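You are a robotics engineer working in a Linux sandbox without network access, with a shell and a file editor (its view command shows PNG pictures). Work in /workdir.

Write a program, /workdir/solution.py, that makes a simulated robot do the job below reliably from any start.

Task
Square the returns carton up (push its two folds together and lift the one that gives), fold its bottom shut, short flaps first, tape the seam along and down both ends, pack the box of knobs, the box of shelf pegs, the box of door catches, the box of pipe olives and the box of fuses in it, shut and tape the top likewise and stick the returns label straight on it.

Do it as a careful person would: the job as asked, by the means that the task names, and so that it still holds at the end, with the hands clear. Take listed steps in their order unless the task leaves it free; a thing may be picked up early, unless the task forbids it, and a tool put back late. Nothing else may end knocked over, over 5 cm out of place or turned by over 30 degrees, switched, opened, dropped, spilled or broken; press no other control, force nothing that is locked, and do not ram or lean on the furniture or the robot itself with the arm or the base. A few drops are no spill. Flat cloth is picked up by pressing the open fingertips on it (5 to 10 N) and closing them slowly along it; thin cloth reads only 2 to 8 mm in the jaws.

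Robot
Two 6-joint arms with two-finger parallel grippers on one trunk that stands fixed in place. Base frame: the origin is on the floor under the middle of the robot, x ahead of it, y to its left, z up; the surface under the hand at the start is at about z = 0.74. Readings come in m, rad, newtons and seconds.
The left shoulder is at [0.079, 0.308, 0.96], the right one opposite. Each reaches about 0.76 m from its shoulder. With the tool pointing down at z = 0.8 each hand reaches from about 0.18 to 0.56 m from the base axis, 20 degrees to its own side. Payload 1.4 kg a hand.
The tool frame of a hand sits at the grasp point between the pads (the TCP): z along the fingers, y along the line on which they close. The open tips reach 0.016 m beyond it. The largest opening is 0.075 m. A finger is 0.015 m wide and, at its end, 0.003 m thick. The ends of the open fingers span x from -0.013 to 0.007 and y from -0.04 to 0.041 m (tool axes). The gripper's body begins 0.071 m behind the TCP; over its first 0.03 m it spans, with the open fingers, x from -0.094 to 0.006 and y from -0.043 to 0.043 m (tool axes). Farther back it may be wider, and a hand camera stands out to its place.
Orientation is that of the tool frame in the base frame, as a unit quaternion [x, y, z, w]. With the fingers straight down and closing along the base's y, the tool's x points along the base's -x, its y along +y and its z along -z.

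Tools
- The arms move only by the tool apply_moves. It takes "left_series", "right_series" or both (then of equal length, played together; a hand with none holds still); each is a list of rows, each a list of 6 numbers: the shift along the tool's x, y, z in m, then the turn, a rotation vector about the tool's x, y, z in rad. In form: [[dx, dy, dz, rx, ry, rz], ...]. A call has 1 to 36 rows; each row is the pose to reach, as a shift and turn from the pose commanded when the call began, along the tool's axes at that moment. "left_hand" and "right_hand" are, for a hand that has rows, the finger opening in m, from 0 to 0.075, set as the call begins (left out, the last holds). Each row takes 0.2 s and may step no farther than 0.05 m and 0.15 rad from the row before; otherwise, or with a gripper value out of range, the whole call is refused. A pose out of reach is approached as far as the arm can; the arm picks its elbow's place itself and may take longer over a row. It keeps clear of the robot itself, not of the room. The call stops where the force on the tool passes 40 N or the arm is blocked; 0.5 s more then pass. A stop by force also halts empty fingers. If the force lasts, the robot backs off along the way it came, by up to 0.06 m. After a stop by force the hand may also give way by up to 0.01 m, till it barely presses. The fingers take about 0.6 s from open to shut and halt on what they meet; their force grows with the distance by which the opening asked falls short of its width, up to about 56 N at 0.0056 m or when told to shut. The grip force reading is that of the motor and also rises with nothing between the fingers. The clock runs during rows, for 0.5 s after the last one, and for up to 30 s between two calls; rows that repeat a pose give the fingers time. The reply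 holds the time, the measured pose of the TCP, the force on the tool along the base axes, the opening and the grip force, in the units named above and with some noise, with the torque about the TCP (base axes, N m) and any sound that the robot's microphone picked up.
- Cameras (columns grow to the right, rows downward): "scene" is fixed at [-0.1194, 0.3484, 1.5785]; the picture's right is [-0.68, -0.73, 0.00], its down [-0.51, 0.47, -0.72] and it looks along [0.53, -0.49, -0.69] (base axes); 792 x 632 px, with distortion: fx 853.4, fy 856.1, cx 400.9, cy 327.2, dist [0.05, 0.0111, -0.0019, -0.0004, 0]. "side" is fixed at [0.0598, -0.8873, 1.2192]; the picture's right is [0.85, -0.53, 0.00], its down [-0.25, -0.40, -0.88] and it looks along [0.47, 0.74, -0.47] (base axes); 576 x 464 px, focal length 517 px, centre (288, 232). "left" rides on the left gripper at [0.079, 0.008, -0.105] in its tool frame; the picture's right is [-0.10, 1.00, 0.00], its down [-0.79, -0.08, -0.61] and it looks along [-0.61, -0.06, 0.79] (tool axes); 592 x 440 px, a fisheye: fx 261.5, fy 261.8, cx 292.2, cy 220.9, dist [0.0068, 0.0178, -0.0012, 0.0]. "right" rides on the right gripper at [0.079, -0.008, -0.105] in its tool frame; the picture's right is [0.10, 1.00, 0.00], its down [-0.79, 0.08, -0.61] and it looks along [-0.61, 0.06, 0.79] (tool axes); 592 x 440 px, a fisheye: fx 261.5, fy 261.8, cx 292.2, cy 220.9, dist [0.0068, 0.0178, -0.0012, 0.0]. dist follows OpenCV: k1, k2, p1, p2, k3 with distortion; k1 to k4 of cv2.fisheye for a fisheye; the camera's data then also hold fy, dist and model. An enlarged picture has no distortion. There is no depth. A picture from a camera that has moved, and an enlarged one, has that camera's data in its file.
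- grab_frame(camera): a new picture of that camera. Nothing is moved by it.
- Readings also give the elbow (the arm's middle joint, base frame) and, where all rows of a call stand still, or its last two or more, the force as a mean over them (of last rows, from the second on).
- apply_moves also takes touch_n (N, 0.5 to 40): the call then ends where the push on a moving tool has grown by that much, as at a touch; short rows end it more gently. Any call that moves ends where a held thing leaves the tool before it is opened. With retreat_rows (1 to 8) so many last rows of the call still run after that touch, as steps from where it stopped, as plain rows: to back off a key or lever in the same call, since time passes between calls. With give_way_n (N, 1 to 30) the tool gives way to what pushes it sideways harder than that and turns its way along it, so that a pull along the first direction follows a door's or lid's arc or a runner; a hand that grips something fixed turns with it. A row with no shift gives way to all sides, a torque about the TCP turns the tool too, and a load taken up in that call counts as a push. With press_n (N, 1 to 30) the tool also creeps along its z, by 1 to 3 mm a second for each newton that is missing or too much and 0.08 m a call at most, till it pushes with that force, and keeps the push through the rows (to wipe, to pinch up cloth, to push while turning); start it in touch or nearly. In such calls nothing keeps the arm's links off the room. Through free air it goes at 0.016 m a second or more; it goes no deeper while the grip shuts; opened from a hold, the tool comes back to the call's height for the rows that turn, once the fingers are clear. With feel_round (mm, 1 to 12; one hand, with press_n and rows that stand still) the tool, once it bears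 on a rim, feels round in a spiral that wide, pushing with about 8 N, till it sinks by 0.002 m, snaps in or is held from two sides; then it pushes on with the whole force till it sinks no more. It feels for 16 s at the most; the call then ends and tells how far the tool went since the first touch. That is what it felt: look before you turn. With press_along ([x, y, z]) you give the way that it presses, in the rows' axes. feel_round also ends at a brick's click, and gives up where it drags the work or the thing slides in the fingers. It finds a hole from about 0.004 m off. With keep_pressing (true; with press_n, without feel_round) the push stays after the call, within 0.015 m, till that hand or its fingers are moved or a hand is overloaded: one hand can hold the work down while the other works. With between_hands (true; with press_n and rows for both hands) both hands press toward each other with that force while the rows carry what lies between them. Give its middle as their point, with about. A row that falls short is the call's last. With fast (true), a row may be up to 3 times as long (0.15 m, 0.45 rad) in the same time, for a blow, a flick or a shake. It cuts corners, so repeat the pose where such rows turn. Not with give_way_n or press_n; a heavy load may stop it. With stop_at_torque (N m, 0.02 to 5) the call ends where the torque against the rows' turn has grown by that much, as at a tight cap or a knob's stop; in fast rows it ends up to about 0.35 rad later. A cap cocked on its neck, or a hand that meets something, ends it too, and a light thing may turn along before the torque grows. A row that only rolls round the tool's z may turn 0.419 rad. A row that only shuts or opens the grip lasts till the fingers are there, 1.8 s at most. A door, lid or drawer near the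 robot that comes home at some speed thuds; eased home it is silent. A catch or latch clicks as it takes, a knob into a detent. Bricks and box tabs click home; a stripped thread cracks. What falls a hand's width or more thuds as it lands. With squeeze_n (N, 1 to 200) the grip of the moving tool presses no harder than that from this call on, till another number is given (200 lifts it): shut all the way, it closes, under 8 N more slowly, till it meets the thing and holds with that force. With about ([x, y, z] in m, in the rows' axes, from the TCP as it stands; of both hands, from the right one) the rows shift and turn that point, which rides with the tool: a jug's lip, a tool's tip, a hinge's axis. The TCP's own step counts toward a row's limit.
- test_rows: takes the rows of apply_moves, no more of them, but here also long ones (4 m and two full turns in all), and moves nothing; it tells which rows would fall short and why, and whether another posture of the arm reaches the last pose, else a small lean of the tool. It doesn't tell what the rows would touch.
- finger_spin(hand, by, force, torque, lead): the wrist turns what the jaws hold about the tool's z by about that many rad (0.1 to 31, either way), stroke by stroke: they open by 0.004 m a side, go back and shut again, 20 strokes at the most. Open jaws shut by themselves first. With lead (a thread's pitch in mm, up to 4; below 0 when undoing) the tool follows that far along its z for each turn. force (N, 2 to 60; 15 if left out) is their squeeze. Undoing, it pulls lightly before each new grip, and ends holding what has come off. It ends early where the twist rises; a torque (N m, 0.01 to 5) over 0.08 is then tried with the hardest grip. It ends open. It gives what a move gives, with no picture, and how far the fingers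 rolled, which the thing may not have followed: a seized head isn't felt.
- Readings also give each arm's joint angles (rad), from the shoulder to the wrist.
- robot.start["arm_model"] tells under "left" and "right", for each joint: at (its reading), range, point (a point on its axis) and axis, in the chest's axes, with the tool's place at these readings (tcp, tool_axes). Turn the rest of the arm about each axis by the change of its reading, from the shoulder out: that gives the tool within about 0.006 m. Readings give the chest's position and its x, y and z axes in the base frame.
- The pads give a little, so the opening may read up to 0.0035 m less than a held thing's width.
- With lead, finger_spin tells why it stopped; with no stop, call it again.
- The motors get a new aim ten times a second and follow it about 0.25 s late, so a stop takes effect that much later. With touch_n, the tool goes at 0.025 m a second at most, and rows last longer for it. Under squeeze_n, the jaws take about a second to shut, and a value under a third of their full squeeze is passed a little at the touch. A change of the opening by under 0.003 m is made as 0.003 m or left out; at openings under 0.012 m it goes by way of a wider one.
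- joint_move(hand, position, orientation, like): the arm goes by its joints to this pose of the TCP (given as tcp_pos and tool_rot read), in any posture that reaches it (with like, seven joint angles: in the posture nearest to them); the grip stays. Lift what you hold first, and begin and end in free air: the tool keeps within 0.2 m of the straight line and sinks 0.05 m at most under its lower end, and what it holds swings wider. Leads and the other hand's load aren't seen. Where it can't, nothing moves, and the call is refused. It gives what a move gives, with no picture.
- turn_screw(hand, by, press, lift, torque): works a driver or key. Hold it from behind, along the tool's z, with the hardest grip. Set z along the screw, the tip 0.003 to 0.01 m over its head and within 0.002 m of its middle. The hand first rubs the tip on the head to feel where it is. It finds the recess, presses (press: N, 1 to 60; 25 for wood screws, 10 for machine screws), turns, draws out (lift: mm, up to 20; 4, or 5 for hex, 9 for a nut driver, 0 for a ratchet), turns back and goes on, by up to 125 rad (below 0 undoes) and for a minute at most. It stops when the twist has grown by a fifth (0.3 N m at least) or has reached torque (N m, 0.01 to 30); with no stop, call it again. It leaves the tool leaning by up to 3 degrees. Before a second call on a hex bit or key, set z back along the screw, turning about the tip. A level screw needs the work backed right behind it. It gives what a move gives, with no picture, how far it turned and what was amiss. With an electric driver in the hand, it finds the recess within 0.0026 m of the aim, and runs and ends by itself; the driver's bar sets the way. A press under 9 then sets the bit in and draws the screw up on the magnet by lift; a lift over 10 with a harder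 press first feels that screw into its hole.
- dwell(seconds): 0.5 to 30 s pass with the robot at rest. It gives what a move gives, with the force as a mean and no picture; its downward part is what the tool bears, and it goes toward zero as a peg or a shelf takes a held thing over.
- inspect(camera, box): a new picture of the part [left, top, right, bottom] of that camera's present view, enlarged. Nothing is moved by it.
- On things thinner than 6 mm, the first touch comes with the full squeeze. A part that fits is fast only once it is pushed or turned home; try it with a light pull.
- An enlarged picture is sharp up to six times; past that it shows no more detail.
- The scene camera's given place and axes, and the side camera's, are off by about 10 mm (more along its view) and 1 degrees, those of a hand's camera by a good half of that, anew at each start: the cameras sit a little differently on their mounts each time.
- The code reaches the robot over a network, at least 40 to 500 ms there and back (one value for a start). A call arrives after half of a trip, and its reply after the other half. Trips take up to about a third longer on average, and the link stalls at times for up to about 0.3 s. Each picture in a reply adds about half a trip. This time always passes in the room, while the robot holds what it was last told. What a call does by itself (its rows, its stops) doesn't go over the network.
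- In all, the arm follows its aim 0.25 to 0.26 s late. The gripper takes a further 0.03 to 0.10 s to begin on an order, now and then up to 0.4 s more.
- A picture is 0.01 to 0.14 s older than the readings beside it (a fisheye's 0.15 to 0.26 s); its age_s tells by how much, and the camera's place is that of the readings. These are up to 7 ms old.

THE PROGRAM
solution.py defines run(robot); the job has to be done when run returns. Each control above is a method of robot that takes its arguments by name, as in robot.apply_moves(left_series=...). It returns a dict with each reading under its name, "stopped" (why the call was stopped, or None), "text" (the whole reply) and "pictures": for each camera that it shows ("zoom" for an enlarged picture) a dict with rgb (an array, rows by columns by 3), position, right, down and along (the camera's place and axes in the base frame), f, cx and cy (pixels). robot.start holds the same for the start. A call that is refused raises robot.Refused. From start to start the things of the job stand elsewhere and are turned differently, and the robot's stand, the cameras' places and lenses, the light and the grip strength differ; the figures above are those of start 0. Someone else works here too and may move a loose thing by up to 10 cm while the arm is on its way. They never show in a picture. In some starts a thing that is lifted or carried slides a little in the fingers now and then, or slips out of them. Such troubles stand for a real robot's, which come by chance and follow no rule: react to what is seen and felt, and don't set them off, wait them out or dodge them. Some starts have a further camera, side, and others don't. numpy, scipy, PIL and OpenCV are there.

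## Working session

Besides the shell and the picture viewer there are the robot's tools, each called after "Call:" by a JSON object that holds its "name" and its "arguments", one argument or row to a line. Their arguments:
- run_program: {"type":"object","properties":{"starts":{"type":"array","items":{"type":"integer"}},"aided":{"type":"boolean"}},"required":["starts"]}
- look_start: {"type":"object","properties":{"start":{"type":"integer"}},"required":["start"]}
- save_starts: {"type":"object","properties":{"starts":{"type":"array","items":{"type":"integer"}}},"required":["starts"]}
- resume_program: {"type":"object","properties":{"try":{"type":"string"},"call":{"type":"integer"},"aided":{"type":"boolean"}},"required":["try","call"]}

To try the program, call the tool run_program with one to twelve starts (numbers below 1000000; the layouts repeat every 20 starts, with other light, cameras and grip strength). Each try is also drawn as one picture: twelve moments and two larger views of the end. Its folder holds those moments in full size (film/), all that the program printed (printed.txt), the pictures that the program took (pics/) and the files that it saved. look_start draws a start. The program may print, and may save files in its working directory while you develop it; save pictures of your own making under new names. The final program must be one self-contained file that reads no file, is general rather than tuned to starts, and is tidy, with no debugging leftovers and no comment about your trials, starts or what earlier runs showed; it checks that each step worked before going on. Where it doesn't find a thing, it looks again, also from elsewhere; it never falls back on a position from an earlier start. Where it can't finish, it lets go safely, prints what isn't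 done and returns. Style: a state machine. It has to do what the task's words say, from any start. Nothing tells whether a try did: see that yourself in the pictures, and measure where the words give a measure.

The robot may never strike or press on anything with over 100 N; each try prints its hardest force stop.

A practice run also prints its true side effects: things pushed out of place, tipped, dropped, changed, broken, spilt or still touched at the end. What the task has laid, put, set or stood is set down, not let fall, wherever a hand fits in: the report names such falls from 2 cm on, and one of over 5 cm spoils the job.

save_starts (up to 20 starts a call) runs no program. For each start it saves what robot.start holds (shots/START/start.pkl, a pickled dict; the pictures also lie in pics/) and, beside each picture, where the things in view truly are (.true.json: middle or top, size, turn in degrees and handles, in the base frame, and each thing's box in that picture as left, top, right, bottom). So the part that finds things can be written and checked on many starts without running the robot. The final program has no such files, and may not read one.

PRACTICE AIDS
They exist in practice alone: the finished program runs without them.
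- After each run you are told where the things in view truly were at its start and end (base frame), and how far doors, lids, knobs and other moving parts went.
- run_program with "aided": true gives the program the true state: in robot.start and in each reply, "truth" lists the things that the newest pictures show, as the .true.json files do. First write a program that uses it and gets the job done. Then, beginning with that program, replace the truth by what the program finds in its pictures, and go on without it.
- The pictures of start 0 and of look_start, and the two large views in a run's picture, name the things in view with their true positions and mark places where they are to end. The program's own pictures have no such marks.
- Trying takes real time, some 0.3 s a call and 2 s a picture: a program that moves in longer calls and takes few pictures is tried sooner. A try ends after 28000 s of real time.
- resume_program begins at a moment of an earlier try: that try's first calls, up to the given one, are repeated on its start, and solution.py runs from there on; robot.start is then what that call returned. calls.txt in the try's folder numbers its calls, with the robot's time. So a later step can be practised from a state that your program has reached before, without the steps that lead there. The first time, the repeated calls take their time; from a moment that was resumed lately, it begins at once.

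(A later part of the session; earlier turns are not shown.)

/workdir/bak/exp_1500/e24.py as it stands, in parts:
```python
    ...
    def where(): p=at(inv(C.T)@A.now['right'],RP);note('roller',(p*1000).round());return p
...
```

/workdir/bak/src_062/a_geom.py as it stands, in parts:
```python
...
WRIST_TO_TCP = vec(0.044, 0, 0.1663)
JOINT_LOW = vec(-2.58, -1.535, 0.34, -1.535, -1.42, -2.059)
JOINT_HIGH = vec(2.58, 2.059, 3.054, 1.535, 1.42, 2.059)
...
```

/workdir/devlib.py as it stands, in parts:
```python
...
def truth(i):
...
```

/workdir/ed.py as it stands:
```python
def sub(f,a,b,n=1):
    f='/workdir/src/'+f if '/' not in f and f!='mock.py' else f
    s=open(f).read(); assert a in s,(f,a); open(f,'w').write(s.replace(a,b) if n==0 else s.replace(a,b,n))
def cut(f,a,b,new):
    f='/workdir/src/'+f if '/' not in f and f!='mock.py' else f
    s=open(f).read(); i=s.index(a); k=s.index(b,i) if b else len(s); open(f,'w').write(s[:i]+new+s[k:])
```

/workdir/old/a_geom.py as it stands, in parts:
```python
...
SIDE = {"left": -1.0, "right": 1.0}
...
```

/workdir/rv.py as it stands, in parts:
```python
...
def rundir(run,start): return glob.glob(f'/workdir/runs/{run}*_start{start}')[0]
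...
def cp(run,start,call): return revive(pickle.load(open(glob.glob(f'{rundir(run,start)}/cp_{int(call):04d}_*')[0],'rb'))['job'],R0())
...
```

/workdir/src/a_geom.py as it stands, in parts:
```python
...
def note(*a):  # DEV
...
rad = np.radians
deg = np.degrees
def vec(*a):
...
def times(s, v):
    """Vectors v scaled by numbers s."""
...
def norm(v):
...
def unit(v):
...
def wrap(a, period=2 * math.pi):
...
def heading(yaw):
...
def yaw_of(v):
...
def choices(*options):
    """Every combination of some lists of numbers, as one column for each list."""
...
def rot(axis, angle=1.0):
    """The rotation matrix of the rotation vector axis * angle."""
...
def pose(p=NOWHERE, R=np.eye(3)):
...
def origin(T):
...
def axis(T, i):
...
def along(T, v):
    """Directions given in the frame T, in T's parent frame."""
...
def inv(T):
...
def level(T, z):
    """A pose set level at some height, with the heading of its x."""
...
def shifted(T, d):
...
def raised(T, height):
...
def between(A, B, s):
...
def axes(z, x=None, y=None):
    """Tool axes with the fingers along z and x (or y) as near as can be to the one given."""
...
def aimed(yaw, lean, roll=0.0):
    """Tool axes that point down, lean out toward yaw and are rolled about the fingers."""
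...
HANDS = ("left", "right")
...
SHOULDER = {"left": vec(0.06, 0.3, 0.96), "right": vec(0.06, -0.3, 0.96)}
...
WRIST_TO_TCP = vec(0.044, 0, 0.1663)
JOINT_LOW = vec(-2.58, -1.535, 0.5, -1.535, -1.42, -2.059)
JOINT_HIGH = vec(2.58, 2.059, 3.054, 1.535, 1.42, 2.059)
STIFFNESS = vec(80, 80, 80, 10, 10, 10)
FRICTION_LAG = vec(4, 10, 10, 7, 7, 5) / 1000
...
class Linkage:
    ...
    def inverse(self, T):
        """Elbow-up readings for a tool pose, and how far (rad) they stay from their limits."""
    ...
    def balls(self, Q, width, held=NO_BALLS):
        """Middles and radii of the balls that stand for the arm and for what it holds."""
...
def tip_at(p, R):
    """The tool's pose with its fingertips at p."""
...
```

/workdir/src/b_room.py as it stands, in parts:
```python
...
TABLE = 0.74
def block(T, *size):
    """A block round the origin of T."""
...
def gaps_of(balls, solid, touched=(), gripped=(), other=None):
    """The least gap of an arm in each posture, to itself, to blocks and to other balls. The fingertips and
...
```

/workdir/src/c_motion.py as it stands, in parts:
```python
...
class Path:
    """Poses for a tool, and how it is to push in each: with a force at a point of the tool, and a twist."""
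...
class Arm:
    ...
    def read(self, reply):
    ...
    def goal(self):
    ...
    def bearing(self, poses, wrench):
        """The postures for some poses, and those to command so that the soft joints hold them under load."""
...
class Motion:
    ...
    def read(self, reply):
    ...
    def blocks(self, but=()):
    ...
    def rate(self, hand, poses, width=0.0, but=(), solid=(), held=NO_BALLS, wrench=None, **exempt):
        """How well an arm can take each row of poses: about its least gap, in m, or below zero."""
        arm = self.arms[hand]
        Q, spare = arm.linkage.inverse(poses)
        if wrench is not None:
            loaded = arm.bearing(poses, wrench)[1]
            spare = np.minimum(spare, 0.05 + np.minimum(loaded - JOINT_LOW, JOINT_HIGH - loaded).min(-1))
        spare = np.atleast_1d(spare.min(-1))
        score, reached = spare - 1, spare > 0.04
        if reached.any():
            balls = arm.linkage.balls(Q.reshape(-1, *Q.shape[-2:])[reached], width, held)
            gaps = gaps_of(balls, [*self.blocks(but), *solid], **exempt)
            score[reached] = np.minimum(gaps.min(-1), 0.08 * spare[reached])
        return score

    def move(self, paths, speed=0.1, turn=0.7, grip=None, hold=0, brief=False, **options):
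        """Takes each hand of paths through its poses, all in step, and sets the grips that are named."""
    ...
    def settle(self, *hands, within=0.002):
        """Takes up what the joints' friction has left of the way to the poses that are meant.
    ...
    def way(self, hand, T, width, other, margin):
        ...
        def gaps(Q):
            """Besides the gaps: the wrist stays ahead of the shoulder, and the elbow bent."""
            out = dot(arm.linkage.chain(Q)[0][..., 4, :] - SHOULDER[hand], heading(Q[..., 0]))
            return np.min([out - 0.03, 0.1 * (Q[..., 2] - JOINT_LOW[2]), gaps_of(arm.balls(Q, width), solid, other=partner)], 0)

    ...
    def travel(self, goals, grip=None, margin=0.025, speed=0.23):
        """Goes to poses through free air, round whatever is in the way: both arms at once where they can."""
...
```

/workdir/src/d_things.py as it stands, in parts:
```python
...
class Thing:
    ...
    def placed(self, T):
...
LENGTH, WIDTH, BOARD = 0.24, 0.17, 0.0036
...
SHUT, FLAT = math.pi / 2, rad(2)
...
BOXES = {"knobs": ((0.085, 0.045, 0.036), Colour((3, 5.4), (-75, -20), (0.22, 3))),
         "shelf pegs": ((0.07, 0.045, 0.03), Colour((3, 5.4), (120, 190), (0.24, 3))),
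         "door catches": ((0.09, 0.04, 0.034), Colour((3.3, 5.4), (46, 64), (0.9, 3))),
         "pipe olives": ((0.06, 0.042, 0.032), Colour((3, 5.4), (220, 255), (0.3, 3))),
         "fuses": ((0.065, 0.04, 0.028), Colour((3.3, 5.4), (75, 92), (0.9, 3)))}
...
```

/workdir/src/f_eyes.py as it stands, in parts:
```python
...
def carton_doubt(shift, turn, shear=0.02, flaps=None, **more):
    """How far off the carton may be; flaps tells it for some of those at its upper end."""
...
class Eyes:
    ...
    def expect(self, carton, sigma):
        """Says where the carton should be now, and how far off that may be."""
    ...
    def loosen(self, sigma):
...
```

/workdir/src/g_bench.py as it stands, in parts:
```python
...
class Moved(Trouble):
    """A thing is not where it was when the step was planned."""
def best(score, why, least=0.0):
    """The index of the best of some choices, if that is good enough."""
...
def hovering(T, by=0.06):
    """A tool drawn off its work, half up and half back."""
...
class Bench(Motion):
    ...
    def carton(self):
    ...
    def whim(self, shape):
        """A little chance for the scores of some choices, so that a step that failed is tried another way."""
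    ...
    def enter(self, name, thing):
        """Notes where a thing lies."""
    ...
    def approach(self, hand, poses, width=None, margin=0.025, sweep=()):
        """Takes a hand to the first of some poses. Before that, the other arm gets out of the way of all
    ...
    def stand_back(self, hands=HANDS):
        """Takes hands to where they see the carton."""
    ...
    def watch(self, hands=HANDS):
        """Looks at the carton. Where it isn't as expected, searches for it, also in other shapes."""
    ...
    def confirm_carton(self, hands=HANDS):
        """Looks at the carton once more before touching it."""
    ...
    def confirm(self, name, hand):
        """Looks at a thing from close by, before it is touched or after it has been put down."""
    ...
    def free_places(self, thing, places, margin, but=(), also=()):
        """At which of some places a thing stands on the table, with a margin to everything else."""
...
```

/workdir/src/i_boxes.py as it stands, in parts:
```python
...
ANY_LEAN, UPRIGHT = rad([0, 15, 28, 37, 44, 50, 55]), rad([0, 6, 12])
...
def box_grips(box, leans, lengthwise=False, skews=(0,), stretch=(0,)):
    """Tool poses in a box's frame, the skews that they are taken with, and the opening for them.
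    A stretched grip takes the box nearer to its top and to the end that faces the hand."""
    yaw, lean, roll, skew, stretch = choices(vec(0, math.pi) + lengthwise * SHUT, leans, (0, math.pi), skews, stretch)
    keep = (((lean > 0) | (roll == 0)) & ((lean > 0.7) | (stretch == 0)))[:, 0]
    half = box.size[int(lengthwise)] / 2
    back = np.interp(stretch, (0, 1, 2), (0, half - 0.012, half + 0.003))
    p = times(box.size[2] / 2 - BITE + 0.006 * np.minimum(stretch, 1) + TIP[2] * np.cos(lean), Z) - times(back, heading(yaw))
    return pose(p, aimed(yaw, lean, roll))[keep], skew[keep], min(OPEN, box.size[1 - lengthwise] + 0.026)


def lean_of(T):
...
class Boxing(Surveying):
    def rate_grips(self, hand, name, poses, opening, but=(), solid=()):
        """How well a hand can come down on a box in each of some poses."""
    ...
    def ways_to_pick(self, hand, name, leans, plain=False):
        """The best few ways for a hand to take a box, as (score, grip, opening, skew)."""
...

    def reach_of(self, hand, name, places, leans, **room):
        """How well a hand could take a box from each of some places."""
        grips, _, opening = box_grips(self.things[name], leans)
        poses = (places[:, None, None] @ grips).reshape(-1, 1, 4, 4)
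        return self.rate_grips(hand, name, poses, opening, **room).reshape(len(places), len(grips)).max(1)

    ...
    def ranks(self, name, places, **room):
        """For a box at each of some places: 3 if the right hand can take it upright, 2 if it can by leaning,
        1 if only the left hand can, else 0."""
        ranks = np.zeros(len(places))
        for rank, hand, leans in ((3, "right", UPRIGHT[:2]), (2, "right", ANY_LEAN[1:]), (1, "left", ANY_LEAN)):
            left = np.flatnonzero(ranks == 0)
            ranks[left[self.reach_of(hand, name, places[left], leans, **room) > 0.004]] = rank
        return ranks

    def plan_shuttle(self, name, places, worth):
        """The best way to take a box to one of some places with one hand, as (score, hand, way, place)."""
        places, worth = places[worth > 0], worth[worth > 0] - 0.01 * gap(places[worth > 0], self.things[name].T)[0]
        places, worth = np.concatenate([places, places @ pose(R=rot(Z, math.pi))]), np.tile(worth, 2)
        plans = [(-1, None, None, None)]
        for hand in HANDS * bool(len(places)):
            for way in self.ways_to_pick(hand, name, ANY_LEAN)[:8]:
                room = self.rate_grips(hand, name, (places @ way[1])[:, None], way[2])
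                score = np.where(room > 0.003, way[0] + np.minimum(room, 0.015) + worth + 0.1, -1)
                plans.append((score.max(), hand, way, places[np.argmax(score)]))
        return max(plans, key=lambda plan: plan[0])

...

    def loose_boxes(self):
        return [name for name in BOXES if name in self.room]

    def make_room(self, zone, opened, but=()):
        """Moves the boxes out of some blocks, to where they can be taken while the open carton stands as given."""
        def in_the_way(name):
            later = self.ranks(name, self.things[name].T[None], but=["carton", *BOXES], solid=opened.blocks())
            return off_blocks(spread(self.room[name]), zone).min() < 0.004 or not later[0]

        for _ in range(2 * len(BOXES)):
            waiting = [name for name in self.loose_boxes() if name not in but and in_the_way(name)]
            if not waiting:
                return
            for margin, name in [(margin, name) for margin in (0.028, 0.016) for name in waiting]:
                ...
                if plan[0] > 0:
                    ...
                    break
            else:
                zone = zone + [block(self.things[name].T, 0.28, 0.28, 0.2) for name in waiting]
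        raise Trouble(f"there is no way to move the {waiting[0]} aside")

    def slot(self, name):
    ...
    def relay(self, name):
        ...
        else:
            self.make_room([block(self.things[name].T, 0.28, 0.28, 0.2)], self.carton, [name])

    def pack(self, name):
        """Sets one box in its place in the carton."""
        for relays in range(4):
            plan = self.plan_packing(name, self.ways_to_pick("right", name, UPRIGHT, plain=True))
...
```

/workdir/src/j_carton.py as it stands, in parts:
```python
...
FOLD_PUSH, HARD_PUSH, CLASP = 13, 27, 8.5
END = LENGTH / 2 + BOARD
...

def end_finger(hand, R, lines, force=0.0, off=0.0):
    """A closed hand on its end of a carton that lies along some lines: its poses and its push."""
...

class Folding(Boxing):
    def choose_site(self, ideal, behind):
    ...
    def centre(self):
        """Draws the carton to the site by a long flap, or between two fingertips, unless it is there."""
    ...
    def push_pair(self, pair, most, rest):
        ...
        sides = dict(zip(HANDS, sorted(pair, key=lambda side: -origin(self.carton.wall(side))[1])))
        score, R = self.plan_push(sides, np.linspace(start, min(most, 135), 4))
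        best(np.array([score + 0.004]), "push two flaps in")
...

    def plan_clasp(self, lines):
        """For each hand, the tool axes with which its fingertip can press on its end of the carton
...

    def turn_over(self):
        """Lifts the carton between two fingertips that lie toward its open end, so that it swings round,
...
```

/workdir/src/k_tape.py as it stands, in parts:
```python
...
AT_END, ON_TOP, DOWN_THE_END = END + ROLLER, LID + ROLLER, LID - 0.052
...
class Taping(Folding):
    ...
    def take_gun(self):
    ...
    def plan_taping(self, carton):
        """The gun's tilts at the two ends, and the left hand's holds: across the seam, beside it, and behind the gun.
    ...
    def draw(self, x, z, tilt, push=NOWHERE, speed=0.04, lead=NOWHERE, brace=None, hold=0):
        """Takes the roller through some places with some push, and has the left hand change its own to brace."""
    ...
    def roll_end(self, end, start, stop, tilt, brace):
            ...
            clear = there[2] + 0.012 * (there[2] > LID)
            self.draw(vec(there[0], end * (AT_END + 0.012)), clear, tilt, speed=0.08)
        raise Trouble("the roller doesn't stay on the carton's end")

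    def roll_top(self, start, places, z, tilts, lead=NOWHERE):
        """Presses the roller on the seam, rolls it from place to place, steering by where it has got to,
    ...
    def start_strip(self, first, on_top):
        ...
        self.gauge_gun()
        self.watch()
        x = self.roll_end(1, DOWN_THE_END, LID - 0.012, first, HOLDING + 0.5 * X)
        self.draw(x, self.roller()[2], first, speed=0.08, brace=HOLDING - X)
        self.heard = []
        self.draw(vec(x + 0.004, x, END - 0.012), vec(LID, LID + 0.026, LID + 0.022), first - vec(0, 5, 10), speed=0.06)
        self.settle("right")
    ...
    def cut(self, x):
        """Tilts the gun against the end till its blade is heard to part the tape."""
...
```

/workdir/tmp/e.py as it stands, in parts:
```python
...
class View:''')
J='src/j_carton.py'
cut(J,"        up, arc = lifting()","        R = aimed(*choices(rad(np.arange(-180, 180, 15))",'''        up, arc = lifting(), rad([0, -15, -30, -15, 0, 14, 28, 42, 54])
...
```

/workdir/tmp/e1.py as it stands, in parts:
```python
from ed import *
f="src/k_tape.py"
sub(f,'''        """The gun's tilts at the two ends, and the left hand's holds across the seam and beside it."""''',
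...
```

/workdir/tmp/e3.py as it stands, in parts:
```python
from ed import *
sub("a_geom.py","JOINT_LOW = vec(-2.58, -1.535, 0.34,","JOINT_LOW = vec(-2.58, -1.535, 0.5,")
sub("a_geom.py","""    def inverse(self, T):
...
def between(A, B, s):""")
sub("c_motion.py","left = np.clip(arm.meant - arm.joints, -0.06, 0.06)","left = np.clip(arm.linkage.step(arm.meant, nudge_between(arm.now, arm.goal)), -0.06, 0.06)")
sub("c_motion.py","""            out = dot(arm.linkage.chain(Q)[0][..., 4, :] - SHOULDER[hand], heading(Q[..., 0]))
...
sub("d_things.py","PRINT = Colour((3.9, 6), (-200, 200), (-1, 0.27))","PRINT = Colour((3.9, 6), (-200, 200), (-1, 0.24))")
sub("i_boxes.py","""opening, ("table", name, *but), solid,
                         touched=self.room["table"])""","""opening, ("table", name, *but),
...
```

```bash
cd /workdir && cat > tmp/e5.py <<'E'
from ed import *
sub("a_geom.py","JOINT_LOW = vec(-2.58, -1.535, 0.5,","JOINT_LOW = vec(-2.58, -1.535, 0.34,")
sub("a_geom.py","STIFFNESS = vec(","STRETCHED = 0.55\nSTIFFNESS = vec(")
sub("c_motion.py","0.1 * (Q[..., 2] - JOINT_LOW[2])","0.1 * (Q[..., 2] - STRETCHED)")
sub("c_motion.py","""        \"\"\"How well an arm can take each row of poses: about its least gap, in m, or below zero.\"\"\"
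""","""        \"\"\"How well an arm can take each row of poses: about its least gap, in m, or below zero.
        A stretched elbow rates low, since the force readings run wild there.\"\"\"
""")
sub("c_motion.py","""            balls = arm.linkage.balls(Q.reshape(-1, *Q.shape[-2:])[reached], width, held)
            gaps = gaps_of(balls, [*self.blocks(but), *solid], **exempt)
""","""            Q = Q.reshape(-1, *Q.shape[-2:])[reached]
            gaps = gaps_of(arm.linkage.balls(Q, width, held), [*self.blocks(but), *solid], **exempt)
            gaps = np.minimum(gaps, 0.0025 + 0.07 * np.maximum(Q[..., 2] - STRETCHED, 0))
""")
E
./py tmp/e5.py; grep -n "CLEAR" -A28 runs/062_start106/trace.txt | grep -B1 -A14 "pipe olives" | head -24 | cut -c1-170; ls runs/062_start109/cp*; cat > tmp/q2.py <<'E'
from rv import *
import glob
for s in (109,106):
    f=sorted(glob.glob(rundir('062',s)+'/cp*CLEAR*'))[0 if s==106 else -1]
    job=cp('062',s,int(os.path.basename(f).split('_')[1]));b=job.things['pipe olives']
    print(s,origin(b.T).round(3),deg(yaw_of(axis(b.T,0))).round(),[(n,origin(t.T)[:2].round(2)) for n,t in job.things.items()],origin(job.room['card'][0][0]).round(2),job.eyes.errors[19:30].round(3))
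    for hand in HANDS:
      for lengthwise in (0,1):
        grips,skews,opening=box_grips(b,ANY_LEAN,lengthwise,rad([0,-12,12,-24,24,-36,36]),np.linspace(0,2,5))
        P=b.T@pose(R=rot(Z,skews))@grips
        room=job.rate_grips(hand,'pipe olives',P,opening)
        sp=job.arms[hand].linkage.inverse(P[:,0])[1];sh=job.arms[hand].linkage.inverse(hovering(P[:,0],0.06))[1]
        g=job.rate(hand,P,opening,('table','pipe olives'),touched=job.room['table'])
        for k in np.argsort(-g)[:3]: print('  ',hand,lengthwise,room[k].round(4),g[k].round(4),sp[k].round(2),sh[k].round(2),deg(lean_of(grips[k,0])).round(),deg(skews[k]).round(),origin(grips[k,0]).round(3))
E
./py tmp/q2.py
```

```text
runs/062_start109/cp_0000_SURVEY.pkl
runs/062_start109/cp_0031_CLEAR.pkl
runs/062_start109/cp_0072_CLEAR.pkl
runs/062_start109/cp_0078_CLEAR.pkl
109 [ 0.702 -0.036  0.756] 93.0 [('tape gun', array([ 0.72, -0.53])), ('label', array([0.57, 0.22])), ('knobs', array([0.35, 0.04])), ('shelf pegs', array([0.37, 0.15])), ('door catches', array([0.39, 0.24])), ('pipe olives', array([ 0.7 , -0.04])), ('fuses', array([0.49, 0.1 ]))] [ 0.89 -0.25  0.88] [-0.027 -0.    -0.001  0.006 -0.016 -0.005  0.    -0.006 -0.098 -0.019 -0.057]
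   left 0 -1.1873 -1.1873 -0.19 0.4 55.0 [36.] [ 0.033 -0.     0.013]
   left 0 -1.39 -1.39 -0.39 0.29 55.0 [36.] [ 0.026 -0.     0.013]
   left 0 -1.4967 -1.4967 -0.5 -0.47 50.0 [24.] [ 0.033 -0.     0.014]
   left 1 0.0025 0.0025 0.08 0.57 55.0 [-24.] [0.    0.024 0.013]
   left 1 0.0025 0.0025 0.08 0.57 55.0 [-36.] [0.    0.024 0.013]
   left 1 -1.1487 -1.1487 -0.15 0.48 55.0 [-24.] [0.    0.016 0.013]
   right 0 -1.5103 -1.5103 -0.51 -0.48 44.0 [-36.] [-0.033  0.     0.016]
   right 0 -1.519 -1.519 -0.52 -0.49 44.0 [-36.] [-0.026  0.     0.016]
   right 0 -1.5275 -1.5275 -0.53 -0.5 44.0 [-36.] [-0.018  0.     0.016]
   right 1 -0.0031 -0.0031 0.29 0.66 55.0 [12.] [0.    0.024 0.013]
   right 1 -0.0032 -0.0032 0.07 0.57 55.0 [12.] [0.    0.016 0.013]
   right 1 -0.0047 -0.0047 0.09 0.58 55.0 [24.] [0.    0.016 0.013]
106 [ 0.744 -0.11   0.756] 116.0 [('tape gun', array([ 0.77, -0.61])), ('label', array([0.59, 0.1 ])), ('knobs', array([0.47, 0.02])), ('shelf pegs', array([0.45, 0.15])), ('door catches', array([0.37, 0.01])), ('pipe olives', array([ 0.74, -0.11])), ('fuses', array([ 0.61, -0.07]))] [ 0.95 -0.37  0.88] [ 0.006 -0.002 -0.003  0.002 -0.014 -0.005  0.003  0.004  0.022 -0.013  0.038]
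   left 0 -1.8527 -1.8527 -0.85 -0.72 55.0 [12.] [ 0.033 -0.     0.013]
   left 0 -1.894 -1.894 -0.89 -0.89 50.0 [24.] [ 0.033 -0.     0.014]
   left 0 -1.8956 -1.8956 -0.9 -0.89 50.0 [24.] [ 0.026 -0.     0.014]
   left 1 -2.1051 -2.1051 -1.11 -0.84 55.0 [-36.] [0.    0.024 0.013]
   left 1 -2.3234 -2.3234 -1.32 -0.84 55.0 [-36.] [0.    0.016 0.013]
   left 1 -2.3295 -2.3295 -1.33 -0.81 50.0 [-36.] [0.    0.024 0.014]
   right 0 -1.3754 -1.3754 -0.38 -0.29 50.0 [36.] [ 0.033 -0.     0.014]
   right 0 -1.3777 -1.3777 -0.38 -0.33 55.0 [36.] [ 0.033 -0.     0.013]
   right 0 -1.3897 -1.3897 -0.39 -0.34 55.0 [36.] [ 0.026 -0.     0.013]
   right 1 0.0063 0.0063 0.3 0.61 50.0 [-12.] [0.    0.024 0.014]
   right 1 0.0046 0.0046 0.23 0.57 50.0 [0.] [0.    0.024 0.014]
   right 1 0.0027 0.0027 0.31 0.66 55.0 [-12.] [0.    0.009 0.013]
```

```bash
cd /workdir && cat > tmp/q3.py <<'E'
from rv import *
import devlib as D
for i in range(20):
    T=D.truth(i)
    for n in BOXES:
        t=T['box of '+n];p=vec(*t['centre'])
        d=[norm((p-SHOULDER[h])[:2]) for h in HANDS]
        if min(d)>0.58:
            h=HANDS[int(np.argmin(d))];b=deg(yaw_of(p-SHOULDER[h]))
            print(i,n,p[:2],np.round(d,3),'yaw off bearing L/R',[round(float(wrap(t['yaw']-deg(yaw_of(p-SHOULDER[h])),180))) for h in HANDS])
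E
./py tmp/q3.py; grep -n "shuttle pipe" -A22 runs/062_start106/trace.txt | head -26 | cut -c1-150
```

```text
1 pipe olives [ 0.576 -0.022] [0.608 0.586] yaw off bearing L/R [-88, 32]
1 fuses [ 0.682 -0.095] [0.737 0.655] yaw off bearing L/R [17, -33]
2 fuses [ 0.649 -0.008] [0.665 0.657] yaw off bearing L/R [-17, -71]
3 fuses [ 0.591 -0.034] [0.627 0.594] yaw off bearing L/R [55, -4]
5 pipe olives [ 0.635 -0.014] [0.655 0.642] yaw off bearing L/R [-21, -76]
6 pipe olives [ 0.744 -0.113] [0.799 0.709] yaw off bearing L/R [-35, -81]
6 fuses [ 0.617 -0.077] [0.673 0.6  ] yaw off bearing L/R [67, 11]
7 fuses [ 0.621 -0.036] [0.654 0.62 ] yaw off bearing L/R [-61, 63]
9 pipe olives [ 0.707 -0.035] [0.729 0.699] yaw off bearing L/R [-59, 72]
9 fuses [0.623 0.043] [0.619 0.659] yaw off bearing L/R [35, -21]
10 fuses [ 0.608 -0.047] [0.649 0.604] yaw off bearing L/R [55, -2]
11 pipe olives [0.606 0.094] [0.584 0.673] yaw off bearing L/R [61, 4]
12 fuses [ 0.711 -0.164] [0.799 0.665] yaw off bearing L/R [-65, 68]
13 fuses [0.616 0.065] [0.604 0.665] yaw off bearing L/R [56, 0]
14 fuses [ 0.723 -0.115] [0.782 0.688] yaw off bearing L/R [-62, 70]
16 fuses [ 0.588 -0.029] [0.622 0.593] yaw off bearing L/R [58, -1]
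17 fuses [0.666 0.023] [0.666 0.687] yaw off bearing L/R [4, -49]
18 fuses [ 0.66  -0.037] [0.688 0.655] yaw off bearing L/R [-4, -57]
19 pipe olives [ 0.671 -0.034] [0.696 0.666] yaw off bearing L/R [62, 9]
71:  shuttle pipe olives by right lean 50 skew -12 to [ 0.375 -0.6    0.756] 60.0
72-    [65] t=98.3 r p=[699,-116,837] e=[0,5,3] a=0 F=[-1,0,0] w=75
73-  see confirm pipe olives [67] sc+ri share 1.00 m 1.05 n 40 1.00 p [ 0.738 -0.111  0.755] yaw 113.5 TRUE [0.744, -0.113, 0.756] 114.0 0
74-    [68] t=99.8 r p=[704,-117,808] e=[-1,0,2] a=0 F=[-1,-1,0] w=75
75-    [69] t=100.8 r p=[705,-117,806] e=[-1,1,0] a=0 F=[-4,-2,0] w=75
76-    [70] t=102.1 r p=[723,-112,772] e=[1,3,2] a=1 F=[-8,-2,2] w=75
77-    [71] t=103.3 r p=[722,-115,770] e=[0,0,0] a=0 F=[-7,-2,1] w=75
78-    [72] t=105.8 r p=[722,-115,770] e=[0,-1,0] a=1 F=[-1,-1,0] w=61/11
79-    [73] t=107.0 r p=[701,-119,804] e=[0,-1,-11] a=2 F=[8,1,-2] w=61/11
80-    [74] t=110.9 r p=[338,-580,811] e=[-5,1,-4] a=1 F=[2,-2,-2] w=61/11
81-    [75] t=112.1 r p=[358,-590,778] e=[-3,2,0] a=0 F=[-1,1,0] w=61/11
82-    [76] t=113.1 r p=[360,-592,770] e=[-1,-1,3] a=0 F=[-1,0,1] w=61/10
83-    [77] t=114.3 r p=[360,-592,768] e=[-1,-1,1] a=0 F=[0,1,1] w=75
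84-    [78] t=116.0 r p=[335,-575,833] e=[0,2,0] a=0 F=[1,0,-1] w=75
85-  see confirm pipe olives [80] sc+ri share 1.00 m 1.05 n 36 1.00 p [ 0.377 -0.602  0.755] yaw 65.8 TRUE [0.384, -0.607, 0.756] 67.0 0
86-  shuttle fuses by right lean 28 skew 0 to [0.355 0.18  0.754] 90.0
87-    [81] t=120.4 r p=[604,-81,833] e=[4,2,1] a=0 F=[-4,-2,0] w=66
88-  see confirm fuses [83] sc+ri share 0.93 m 1.00 n 40 0.93 p [ 0.614 -0.077  0.753] yaw 33.4 TRUE [0.617, -0.077, 0.754] -147.0 0
89-    [84] t=121.8 r p=[610,-78,810] e=[4,4,8] a=1 F=[3,2,1] w=66
90-    [85] t=122.9 r p=[609,-80,806] e=[3,2,3] a=1 F=[1,0,-1] w=66
91-    [86] t=123.9 r p=[608,-81,805] e=[2,1,2] a=0 F=[1,1,2] w=66
92-    [87] t=125.1 r p=[614,-78,765] e=[0,-1,1] a=0 F=[-7,-3,1] w=66
93-    [88] t=128.1 r p=[616,-77,765] e=[2,0,1] a=1 F=[-3,-2,1] w=39/13
```

```bash
cd /workdir && cat > tmp/e6.py <<'E'
from ed import *
cut("j_carton.py","def end_finger(","class Folding(",'''def wall_finger(hand, R, half, lines, force=0.0, off=0.0):
    """A closed hand on its side of a carton that reaches some way along some lines: its poses and its push."""
    out = -SIDE[hand] * axis(lines, 0)
    return tip_at(origin(lines) + out * (half - 0.001 + off), R), force * (0.06 * Z - out)


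''')
cut("j_carton.py","    def plan_clasp(","    def turn_over(",'''    def plan_clasp(self, lines, half=END):
        """How well two fingertips can press on opposite walls of the carton along some lines,
        and a function that gives each hand's poses and push for that."""
        R = aimed(*choices(rad(np.arange(-180, 180, 15)), rad(np.arange(20, 81, 10)), rad(np.arange(-180, 180, 30))))
        chosen, scores = {}, []
        for hand, arm in self.arms.items():
            room, strain = self.rate(hand, wall_finger(hand, R, half, lines[[0, -1]], off=0.03)[0], but=["carton"]), 0.7
            for line in lines[:, None]:
                poses, push = wall_finger(hand, R, half, line, CLASP)
                wrench, walls = np.hstack([push, 0 * push]), [block(line[0], 2 * half - BOARD, 0.3, 0.3)]
                room = np.minimum(room, self.rate(hand, poses, but=["carton"], touched=walls, wrench=wrench))
                strain = np.maximum(strain, arm.strain(poses, arm.bearing(poses, wrench)[1])[:, 0])
            score = np.minimum(room, 0.012) + 0.01 * R[:, 0, :, 2] @ unit(push[0]) - 0.02 * strain + self.whim(len(R))
            k = int(np.argmax(np.where(room > 0, score, -1)))
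            chosen[hand] = R[k, 0]
            scores.append(room[k])
            note("  clasp", hand, room[k].round(3), strain[k].round(2), R[k, 0, :, 2].round(2))  # DEV
        return min(scores), lambda hand, *how: wall_finger(hand, chosen[hand], half, *how)

    def clasp(self, fingers, line):
        """Presses a fingertip on either side of the carton, where a line in its frame comes out."""
        self.travel({hand: fingers(hand, self.carton.T @ line, 0, 0.03)[0] for hand in HANDS}, dict.fromkeys(HANDS, 0))
        self.confirm_carton()
        self.carry(fingers, self.carton.T @ line, 0, 0.01, speed=0.1)
        self.settle(*HANDS)
        self.carry(fingers, self.carton.T @ line, 0)
        self.carry(fingers, self.carton.T @ line)

    def carry(self, fingers, lines, force=CLASP, off=0.0, speed=0.05, hold=0):
        self.move({hand: Path(*fingers(hand, lines.reshape(-1, 4, 4), force, off)) for hand in HANDS}, speed, hold=hold)

    def unclasp(self, fingers, line, carton):
        self.carry(fingers, line, 0, 0.03, speed=0.06)
        self.eyes.expect(carton, carton_doubt(0.012, 0.06, 0.01, dict.fromkeys(range(4), 0.07)))
        self.stand_back()
        self.watch()

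    def slide(self, goal):
        """Slides the shut carton over the table, held by its ends or by its long walls."""
        way = between(self.carton.T, goal.T, np.linspace(0, 1, 7))
        plans = [(*self.plan_clasp(way[::3] @ line, half), line)
                 for line, half in ((pose(), END), (pose(R=rot(Z, -SHUT)), WIDTH / 2 + BOARD))]
        _, fingers, line = plans[best(np.array([plan[0] for plan in plans]), "slide the carton into place")]
        self.clasp(fingers, line)
        self.carry(fingers, way @ line, hold=2)
        self.unclasp(fingers, goal.T @ line, goal)

''')
import re
s=open('/workdir/src/j_carton.py').read()
i=s.index('    def turn_over(');s=s[:i]+s[i:].replace('score, R = self','score, fingers = self').replace('(R, ','(fingers, ')
open('/workdir/src/j_carton.py','w').write(s)
sub("k_tape.py","""            self.watch()
            self.centre()
            self.take_gun()
""","""            self.watch()
            if self.tries[self.state] % 2 == 0 or self.plan_taping(self.carton)[0] < 0.002:
                self.centre()
            self.take_gun()
""")
sub("k_tape.py","""            self.draw(vec(there[0], end * (AT_END + 0.012)), clear, tilt, speed=0.08)
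""","""            self.draw(vec(there[0], end * (AT_END + 0.012)), clear, tilt, speed=0.08)
            self.eyes.loosen(carton_doubt(0.005, 0.05))
            self.watch(["left"])
""")
sub("i_boxes.py","""    half = box.size[int(lengthwise)] / 2
    back = np.interp(stretch, (0, 1, 2), (0, half - 0.012, half + 0.003))
""","""    corner = (box.size[int(lengthwise)] * np.cos(skew) - box.size[1 - lengthwise] * np.abs(np.sin(skew))) / 2
    back = np.minimum(stretch, 1) * (corner - 0.011) + 0.015 * np.maximum(stretch - 1, 0)
""")
sub("i_boxes.py","self.reach_of(hand, name, places[left], leans, **room) > 0.004]]","self.reach_of(hand, name, places[left], leans, **room) > 0.006]]")
sub("i_boxes.py","way[0] + np.minimum(room, 0.015) + worth + 0.1, -1)","3 * way[0] + np.minimum(room, 0.015) + worth + 0.2, -1)")
sub("i_boxes.py","""    def loose_boxes(self):""","""    def sweep(self, name):
        \"\"\"Pushes a box that neither hand can take toward one of the shoulders, with the flat of the closed fingers.\"\"\"
        box, plans = self.things[name], []
        turn, lean, side, far = (v[:, 0] for v in choices(rad(np.arange(-30, 31, 10)), rad([45, 52, 59, 65]), (1, -1), (0.03, 0.06, 0.09)))
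        for hand in HANDS:
            yaw = yaw_of(origin(box.T) - SHOULDER[hand]) + turn
            push = times(side, heading(yaw + SHUT))
            places = shifted(box.T @ pose(R=rot(Z, wrap(yaw - yaw_of(axis(box.T, 0)), SHUT))), times(far, push))
            start, end = (tip_at(origin(level(T, TABLE + 0.013)) + 0.012 * heading(yaw) - times(np.abs(along(inv(T), push)) @ box.size / 2 + off, push),
                                 axes(aimed(yaw, lean)[..., 2], x=push)) for T, off in ((box.T, 0.02), (places, 0.007)))
            poses = np.stack([raised(start, 0.055), start, end, raised(shifted(end, -0.015 * push), 0.055)], 1)
            room = self.rate(hand, poses, but=("table", name), touched=self.room["table"])
            free = self.free_places(box, places, 0.015, [name]) & self.free_places(box, between(box.T, places, 0.5), 0.008, [name])
            near = np.min([norm(origin(places) - shoulder) for shoulder in SHOULDER.values()], 0)
            score = np.where(free & (room > 0.002), 1 - near + 3 * np.minimum(room, 0.008) + self.whim(len(room)), -1)
            plans.append((score.max(), hand, poses[np.argmax(score)], places[np.argmax(score)]))
        _, hand, poses, place = plans[best(np.array([plan[0] for plan in plans]), f"reach the {name}")]
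        note("  sweep", name, hand, origin(box.T).round(3), origin(place).round(3), axis(poses[0], 2).round(2))  # DEV
        self.approach(hand, poses, 0)
        if not self.confirm(name, hand):
            raise Moved(f"the {name} isn't where it was thought to be")
        poses = shifted(poses, origin(self.things[name].T) - origin(box.T))
        self.move({hand: poses[:2]}, speed=0.07)
        self.settle(hand)
        self.move({hand: poses[2]}, speed=0.04, hold=1)
        self.move({hand: poses[3]}, hold=1)
        self.enter(name, box.placed(place))
        self.confirm(name, hand)

    def loose_boxes(self):""")
sub("i_boxes.py","""        for _ in range(2 * len(BOXES)):
            waiting = [name for name in self.loose_boxes() if name not in but and in_the_way(name)]
""","""        stuck = []
        for _ in range(3 * len(BOXES)):
            waiting = [name for name in self.loose_boxes() if name not in but and in_the_way(name)]
""")
sub("i_boxes.py","""            else:
                zone = zone + [block(self.things[name].T, 0.28, 0.28, 0.2) for name in waiting]
        raise""","""            else:
                far = [name for name in stuck if name in waiting and self.out_of_reach(name)]
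                if far:
                    self.sweep(far[0])
                stuck, zone = waiting, zone + [block(self.things[name].T, 0.28, 0.28, 0.2) for name in waiting]
        raise""")
sub("i_boxes.py","""    def reach_of(self,""","""    def out_of_reach(self, name):
        return not any(self.ways_to_pick(hand, name, ANY_LEAN) for hand in HANDS)

    def reach_of(self,""")
sub("i_boxes.py","""self.carton, [name])

    def pack""","""self.carton, [name])
            if self.out_of_reach(name):
                self.sweep(name)

    def pack""")
E
./py tmp/e6.py; sed -n '/^def between/,/^def aimed/p' src/a_geom.py | head -40; cat > tmp/q4.py <<'E'
from rv import *
job=cp('062',109,72)
print(job.out_of_reach('pipe olives'))
class Stop(Exception): pass
def ap(*a,**k): raise Stop
job.approach=ap
for dx,dy,dyaw in ((0,0,0),(0.02,0,0.4),(0.04,-0.07,0.3),(0.03,0.0,0.8)):
    j=cp('062',109,72);j.approach=ap;b=j.things['pipe olives'];j.enter('pipe olives',b.placed(shifted(b.T,vec(dx,dy,0))@pose(R=rot(Z,dyaw))))
    try: j.sweep('pipe olives')
    except (Stop,Trouble) as e: print(repr(e))
for s,c in ((125,383),(106,413),(121,378)):
    j=cp('062',s,c);j.clasp=ap;print(origin(j.carton.T).round(3),deg(yaw_of(axis(j.carton.T,0))).round())
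    try: j.centre()
    except (Stop,Trouble) as e: print(repr(e))
    print(j.plan_taping(j.carton)[0])
E
./py tmp/q4.py
```

```text
def between(A, B, s):
    turn = rotvec((inv(A) @ B)[..., :3, :3])
    return pose(origin(A) + times(s, origin(B) - origin(A)), A[..., :3, :3] @ rot(turn, s))


def gap(A, B):
    """Distance and angle between poses."""
    c = (np.sum(A[..., :3, :3] * B[..., :3, :3], (-1, -2)) - 1) / 2
    return norm(origin(A) - origin(B)), np.arccos(np.clip(c, -1, 1))


def chained(*poses):
    """Poses and rows of poses, as one row. With columns of choices, one row for each choice."""
    poses = [T if T.ndim > 2 else T[None] for T in poses]
    lead = np.broadcast_shapes(*(T.shape[:-3] for T in poses))
    return np.concatenate([np.broadcast_to(T, lead + T.shape[-3:]) for T in poses], -3)


def axes(z, x=None, y=None):
    """Tool axes with the fingers along z and x (or y) as near as can be to the one given."""
    z = unit(z)
    y = unit(np.cross(z, np.cross(y, z) if x is None else x))
    return columns(np.cross(y, z), y, z)


def aimed(yaw, lean, roll=0.0):
TrueTraceback (most recent call last):
  File "/workdir/tmp/q4.py", line 9, in <module>
    try: j.sweep('pipe olives')
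         ~~~~~~~^^^^^^^^^^^^^^^
  File "<string>", line 2002, in sweep
  File "<string>", line 2002, in <genexpr>
  File "<string>", line 127, in level
  File "<string>", line 122, in lying
  File "<string>", line 88, in pose
    return _broadcast_shape(*arrays)
    b = np.broadcast(*args[:32])
ValueError: shape mismatch: objects cannot be broadcast to a single shape.  Mismatch is between arg 0 with shape (3,) and arg 1 with shape (168,).
```

```bash
cd /workdir && cat > tmp/e7.py <<'E'
from ed import *
cut("i_boxes.py","            start, end = (tip_at(","            poses = np.stack([raised(start","""            R, ahead = axes(aimed(yaw, lean)[..., 2], x=push), 0.012 * heading(yaw) + (0.013 - box.size[2] / 2) * Z
            start, end = (tip_at(origin(T) + ahead - times(np.abs(along(inv(T), push)) @ box.size / 2 + off, push), R)
                          for T, off in ((box.T, 0.02), (places, 0.007)))
""")
E
./py tmp/e7.py; ./py tmp/q4.py
```

```text
True
  plan reach the pipe olives: 0.3530 (2 of 2)
  sweep pipe olives left [ 0.702 -0.036  0.756] [ 0.675 -0.122  0.756] [ 0.86 -0.27 -0.42]
Stop()
  plan reach the pipe olives: 0.3018 (2 of 2)
  sweep pipe olives left [ 0.722 -0.036  0.756] [ 0.705 -0.094  0.756] [ 0.87 -0.26 -0.42]
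Stop()
  plan reach the pipe olives: -1.0000 (0 of 2)
Trouble("the arms can't reach the pipe olives")
  plan reach the pipe olives: 0.2520 (1 of 2)
  sweep pipe olives right [ 0.732 -0.036  0.756] [ 0.726 -0.007  0.756] [ 0.89  0.18 -0.42]
Stop()
[ 0.488 -0.143  0.877] -31.0
  clasp left 0.014 0.7 [ 0.7  -0.7  -0.17]
  clasp right -6.736 1.41 [-0.34 -0.   -0.94]
  clasp left 0.015 0.7 [ 0.   -0.94 -0.34]
  clasp right 0.013 0.7 [ 0.47  0.81 -0.34]
  plan slide the carton into place: 0.0131 (1 of 2)
Stop()
  taping [95] [30] -2.083 | 0.017 [-0.07  0.  ] [ 0.64  0.   -0.77] | 0.016 [-0.04   0.064] [ 0.34 -0.89 -0.32] | 0.017 [-0.03   0.012] [ 0.33 -0.88 -0.35]
-2.0834009889639202
[ 0.475 -0.14   0.878] -36.0
  clasp left 0.013 0.7 [ 0.7  -0.7  -0.17]
  clasp right -6.207 1.3 [-0.34 -0.   -0.94]
  clasp left 0.016 0.7 [ 0.   -0.98 -0.17]
  clasp right 0.016 0.7 [ 0.47  0.81 -0.34]
  plan slide the carton into place: 0.0155 (1 of 2)
Stop()
  taping [95] [30] -1.192 | 0.020 [-0.07  0.  ] [ 0.57 -0.   -0.82] | 0.025 [-0.04   0.064] [ 0.5  -0.68 -0.53] | 0.017 [-0.03   0.012] [ 0.49 -0.67 -0.56]
-1.1916202149981792
[ 0.511 -0.084  0.878] -34.0
  clasp left 0.016 0.7 [ 0.85 -0.49 -0.17]
  clasp right -8.747 1.8 [-0.34 -0.   -0.94]
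  clasp left 0.016 0.7 [ 0.   -0.94 -0.34]
  clasp right 0.018 0.7 [ 0.7   0.7  -0.17]
  plan slide the carton into place: 0.0163 (1 of 2)
Stop()
  taping [95] [30] -2.545 | 0.021 [-0.05  0.  ] [ 0.57 -0.   -0.82] | 0.026 [-0.04   0.064] [ 0.47 -0.7  -0.54] | 0.017 [-0.03   0.012] [ 0.38 -0.85 -0.35]
-2.5447141013793284
```

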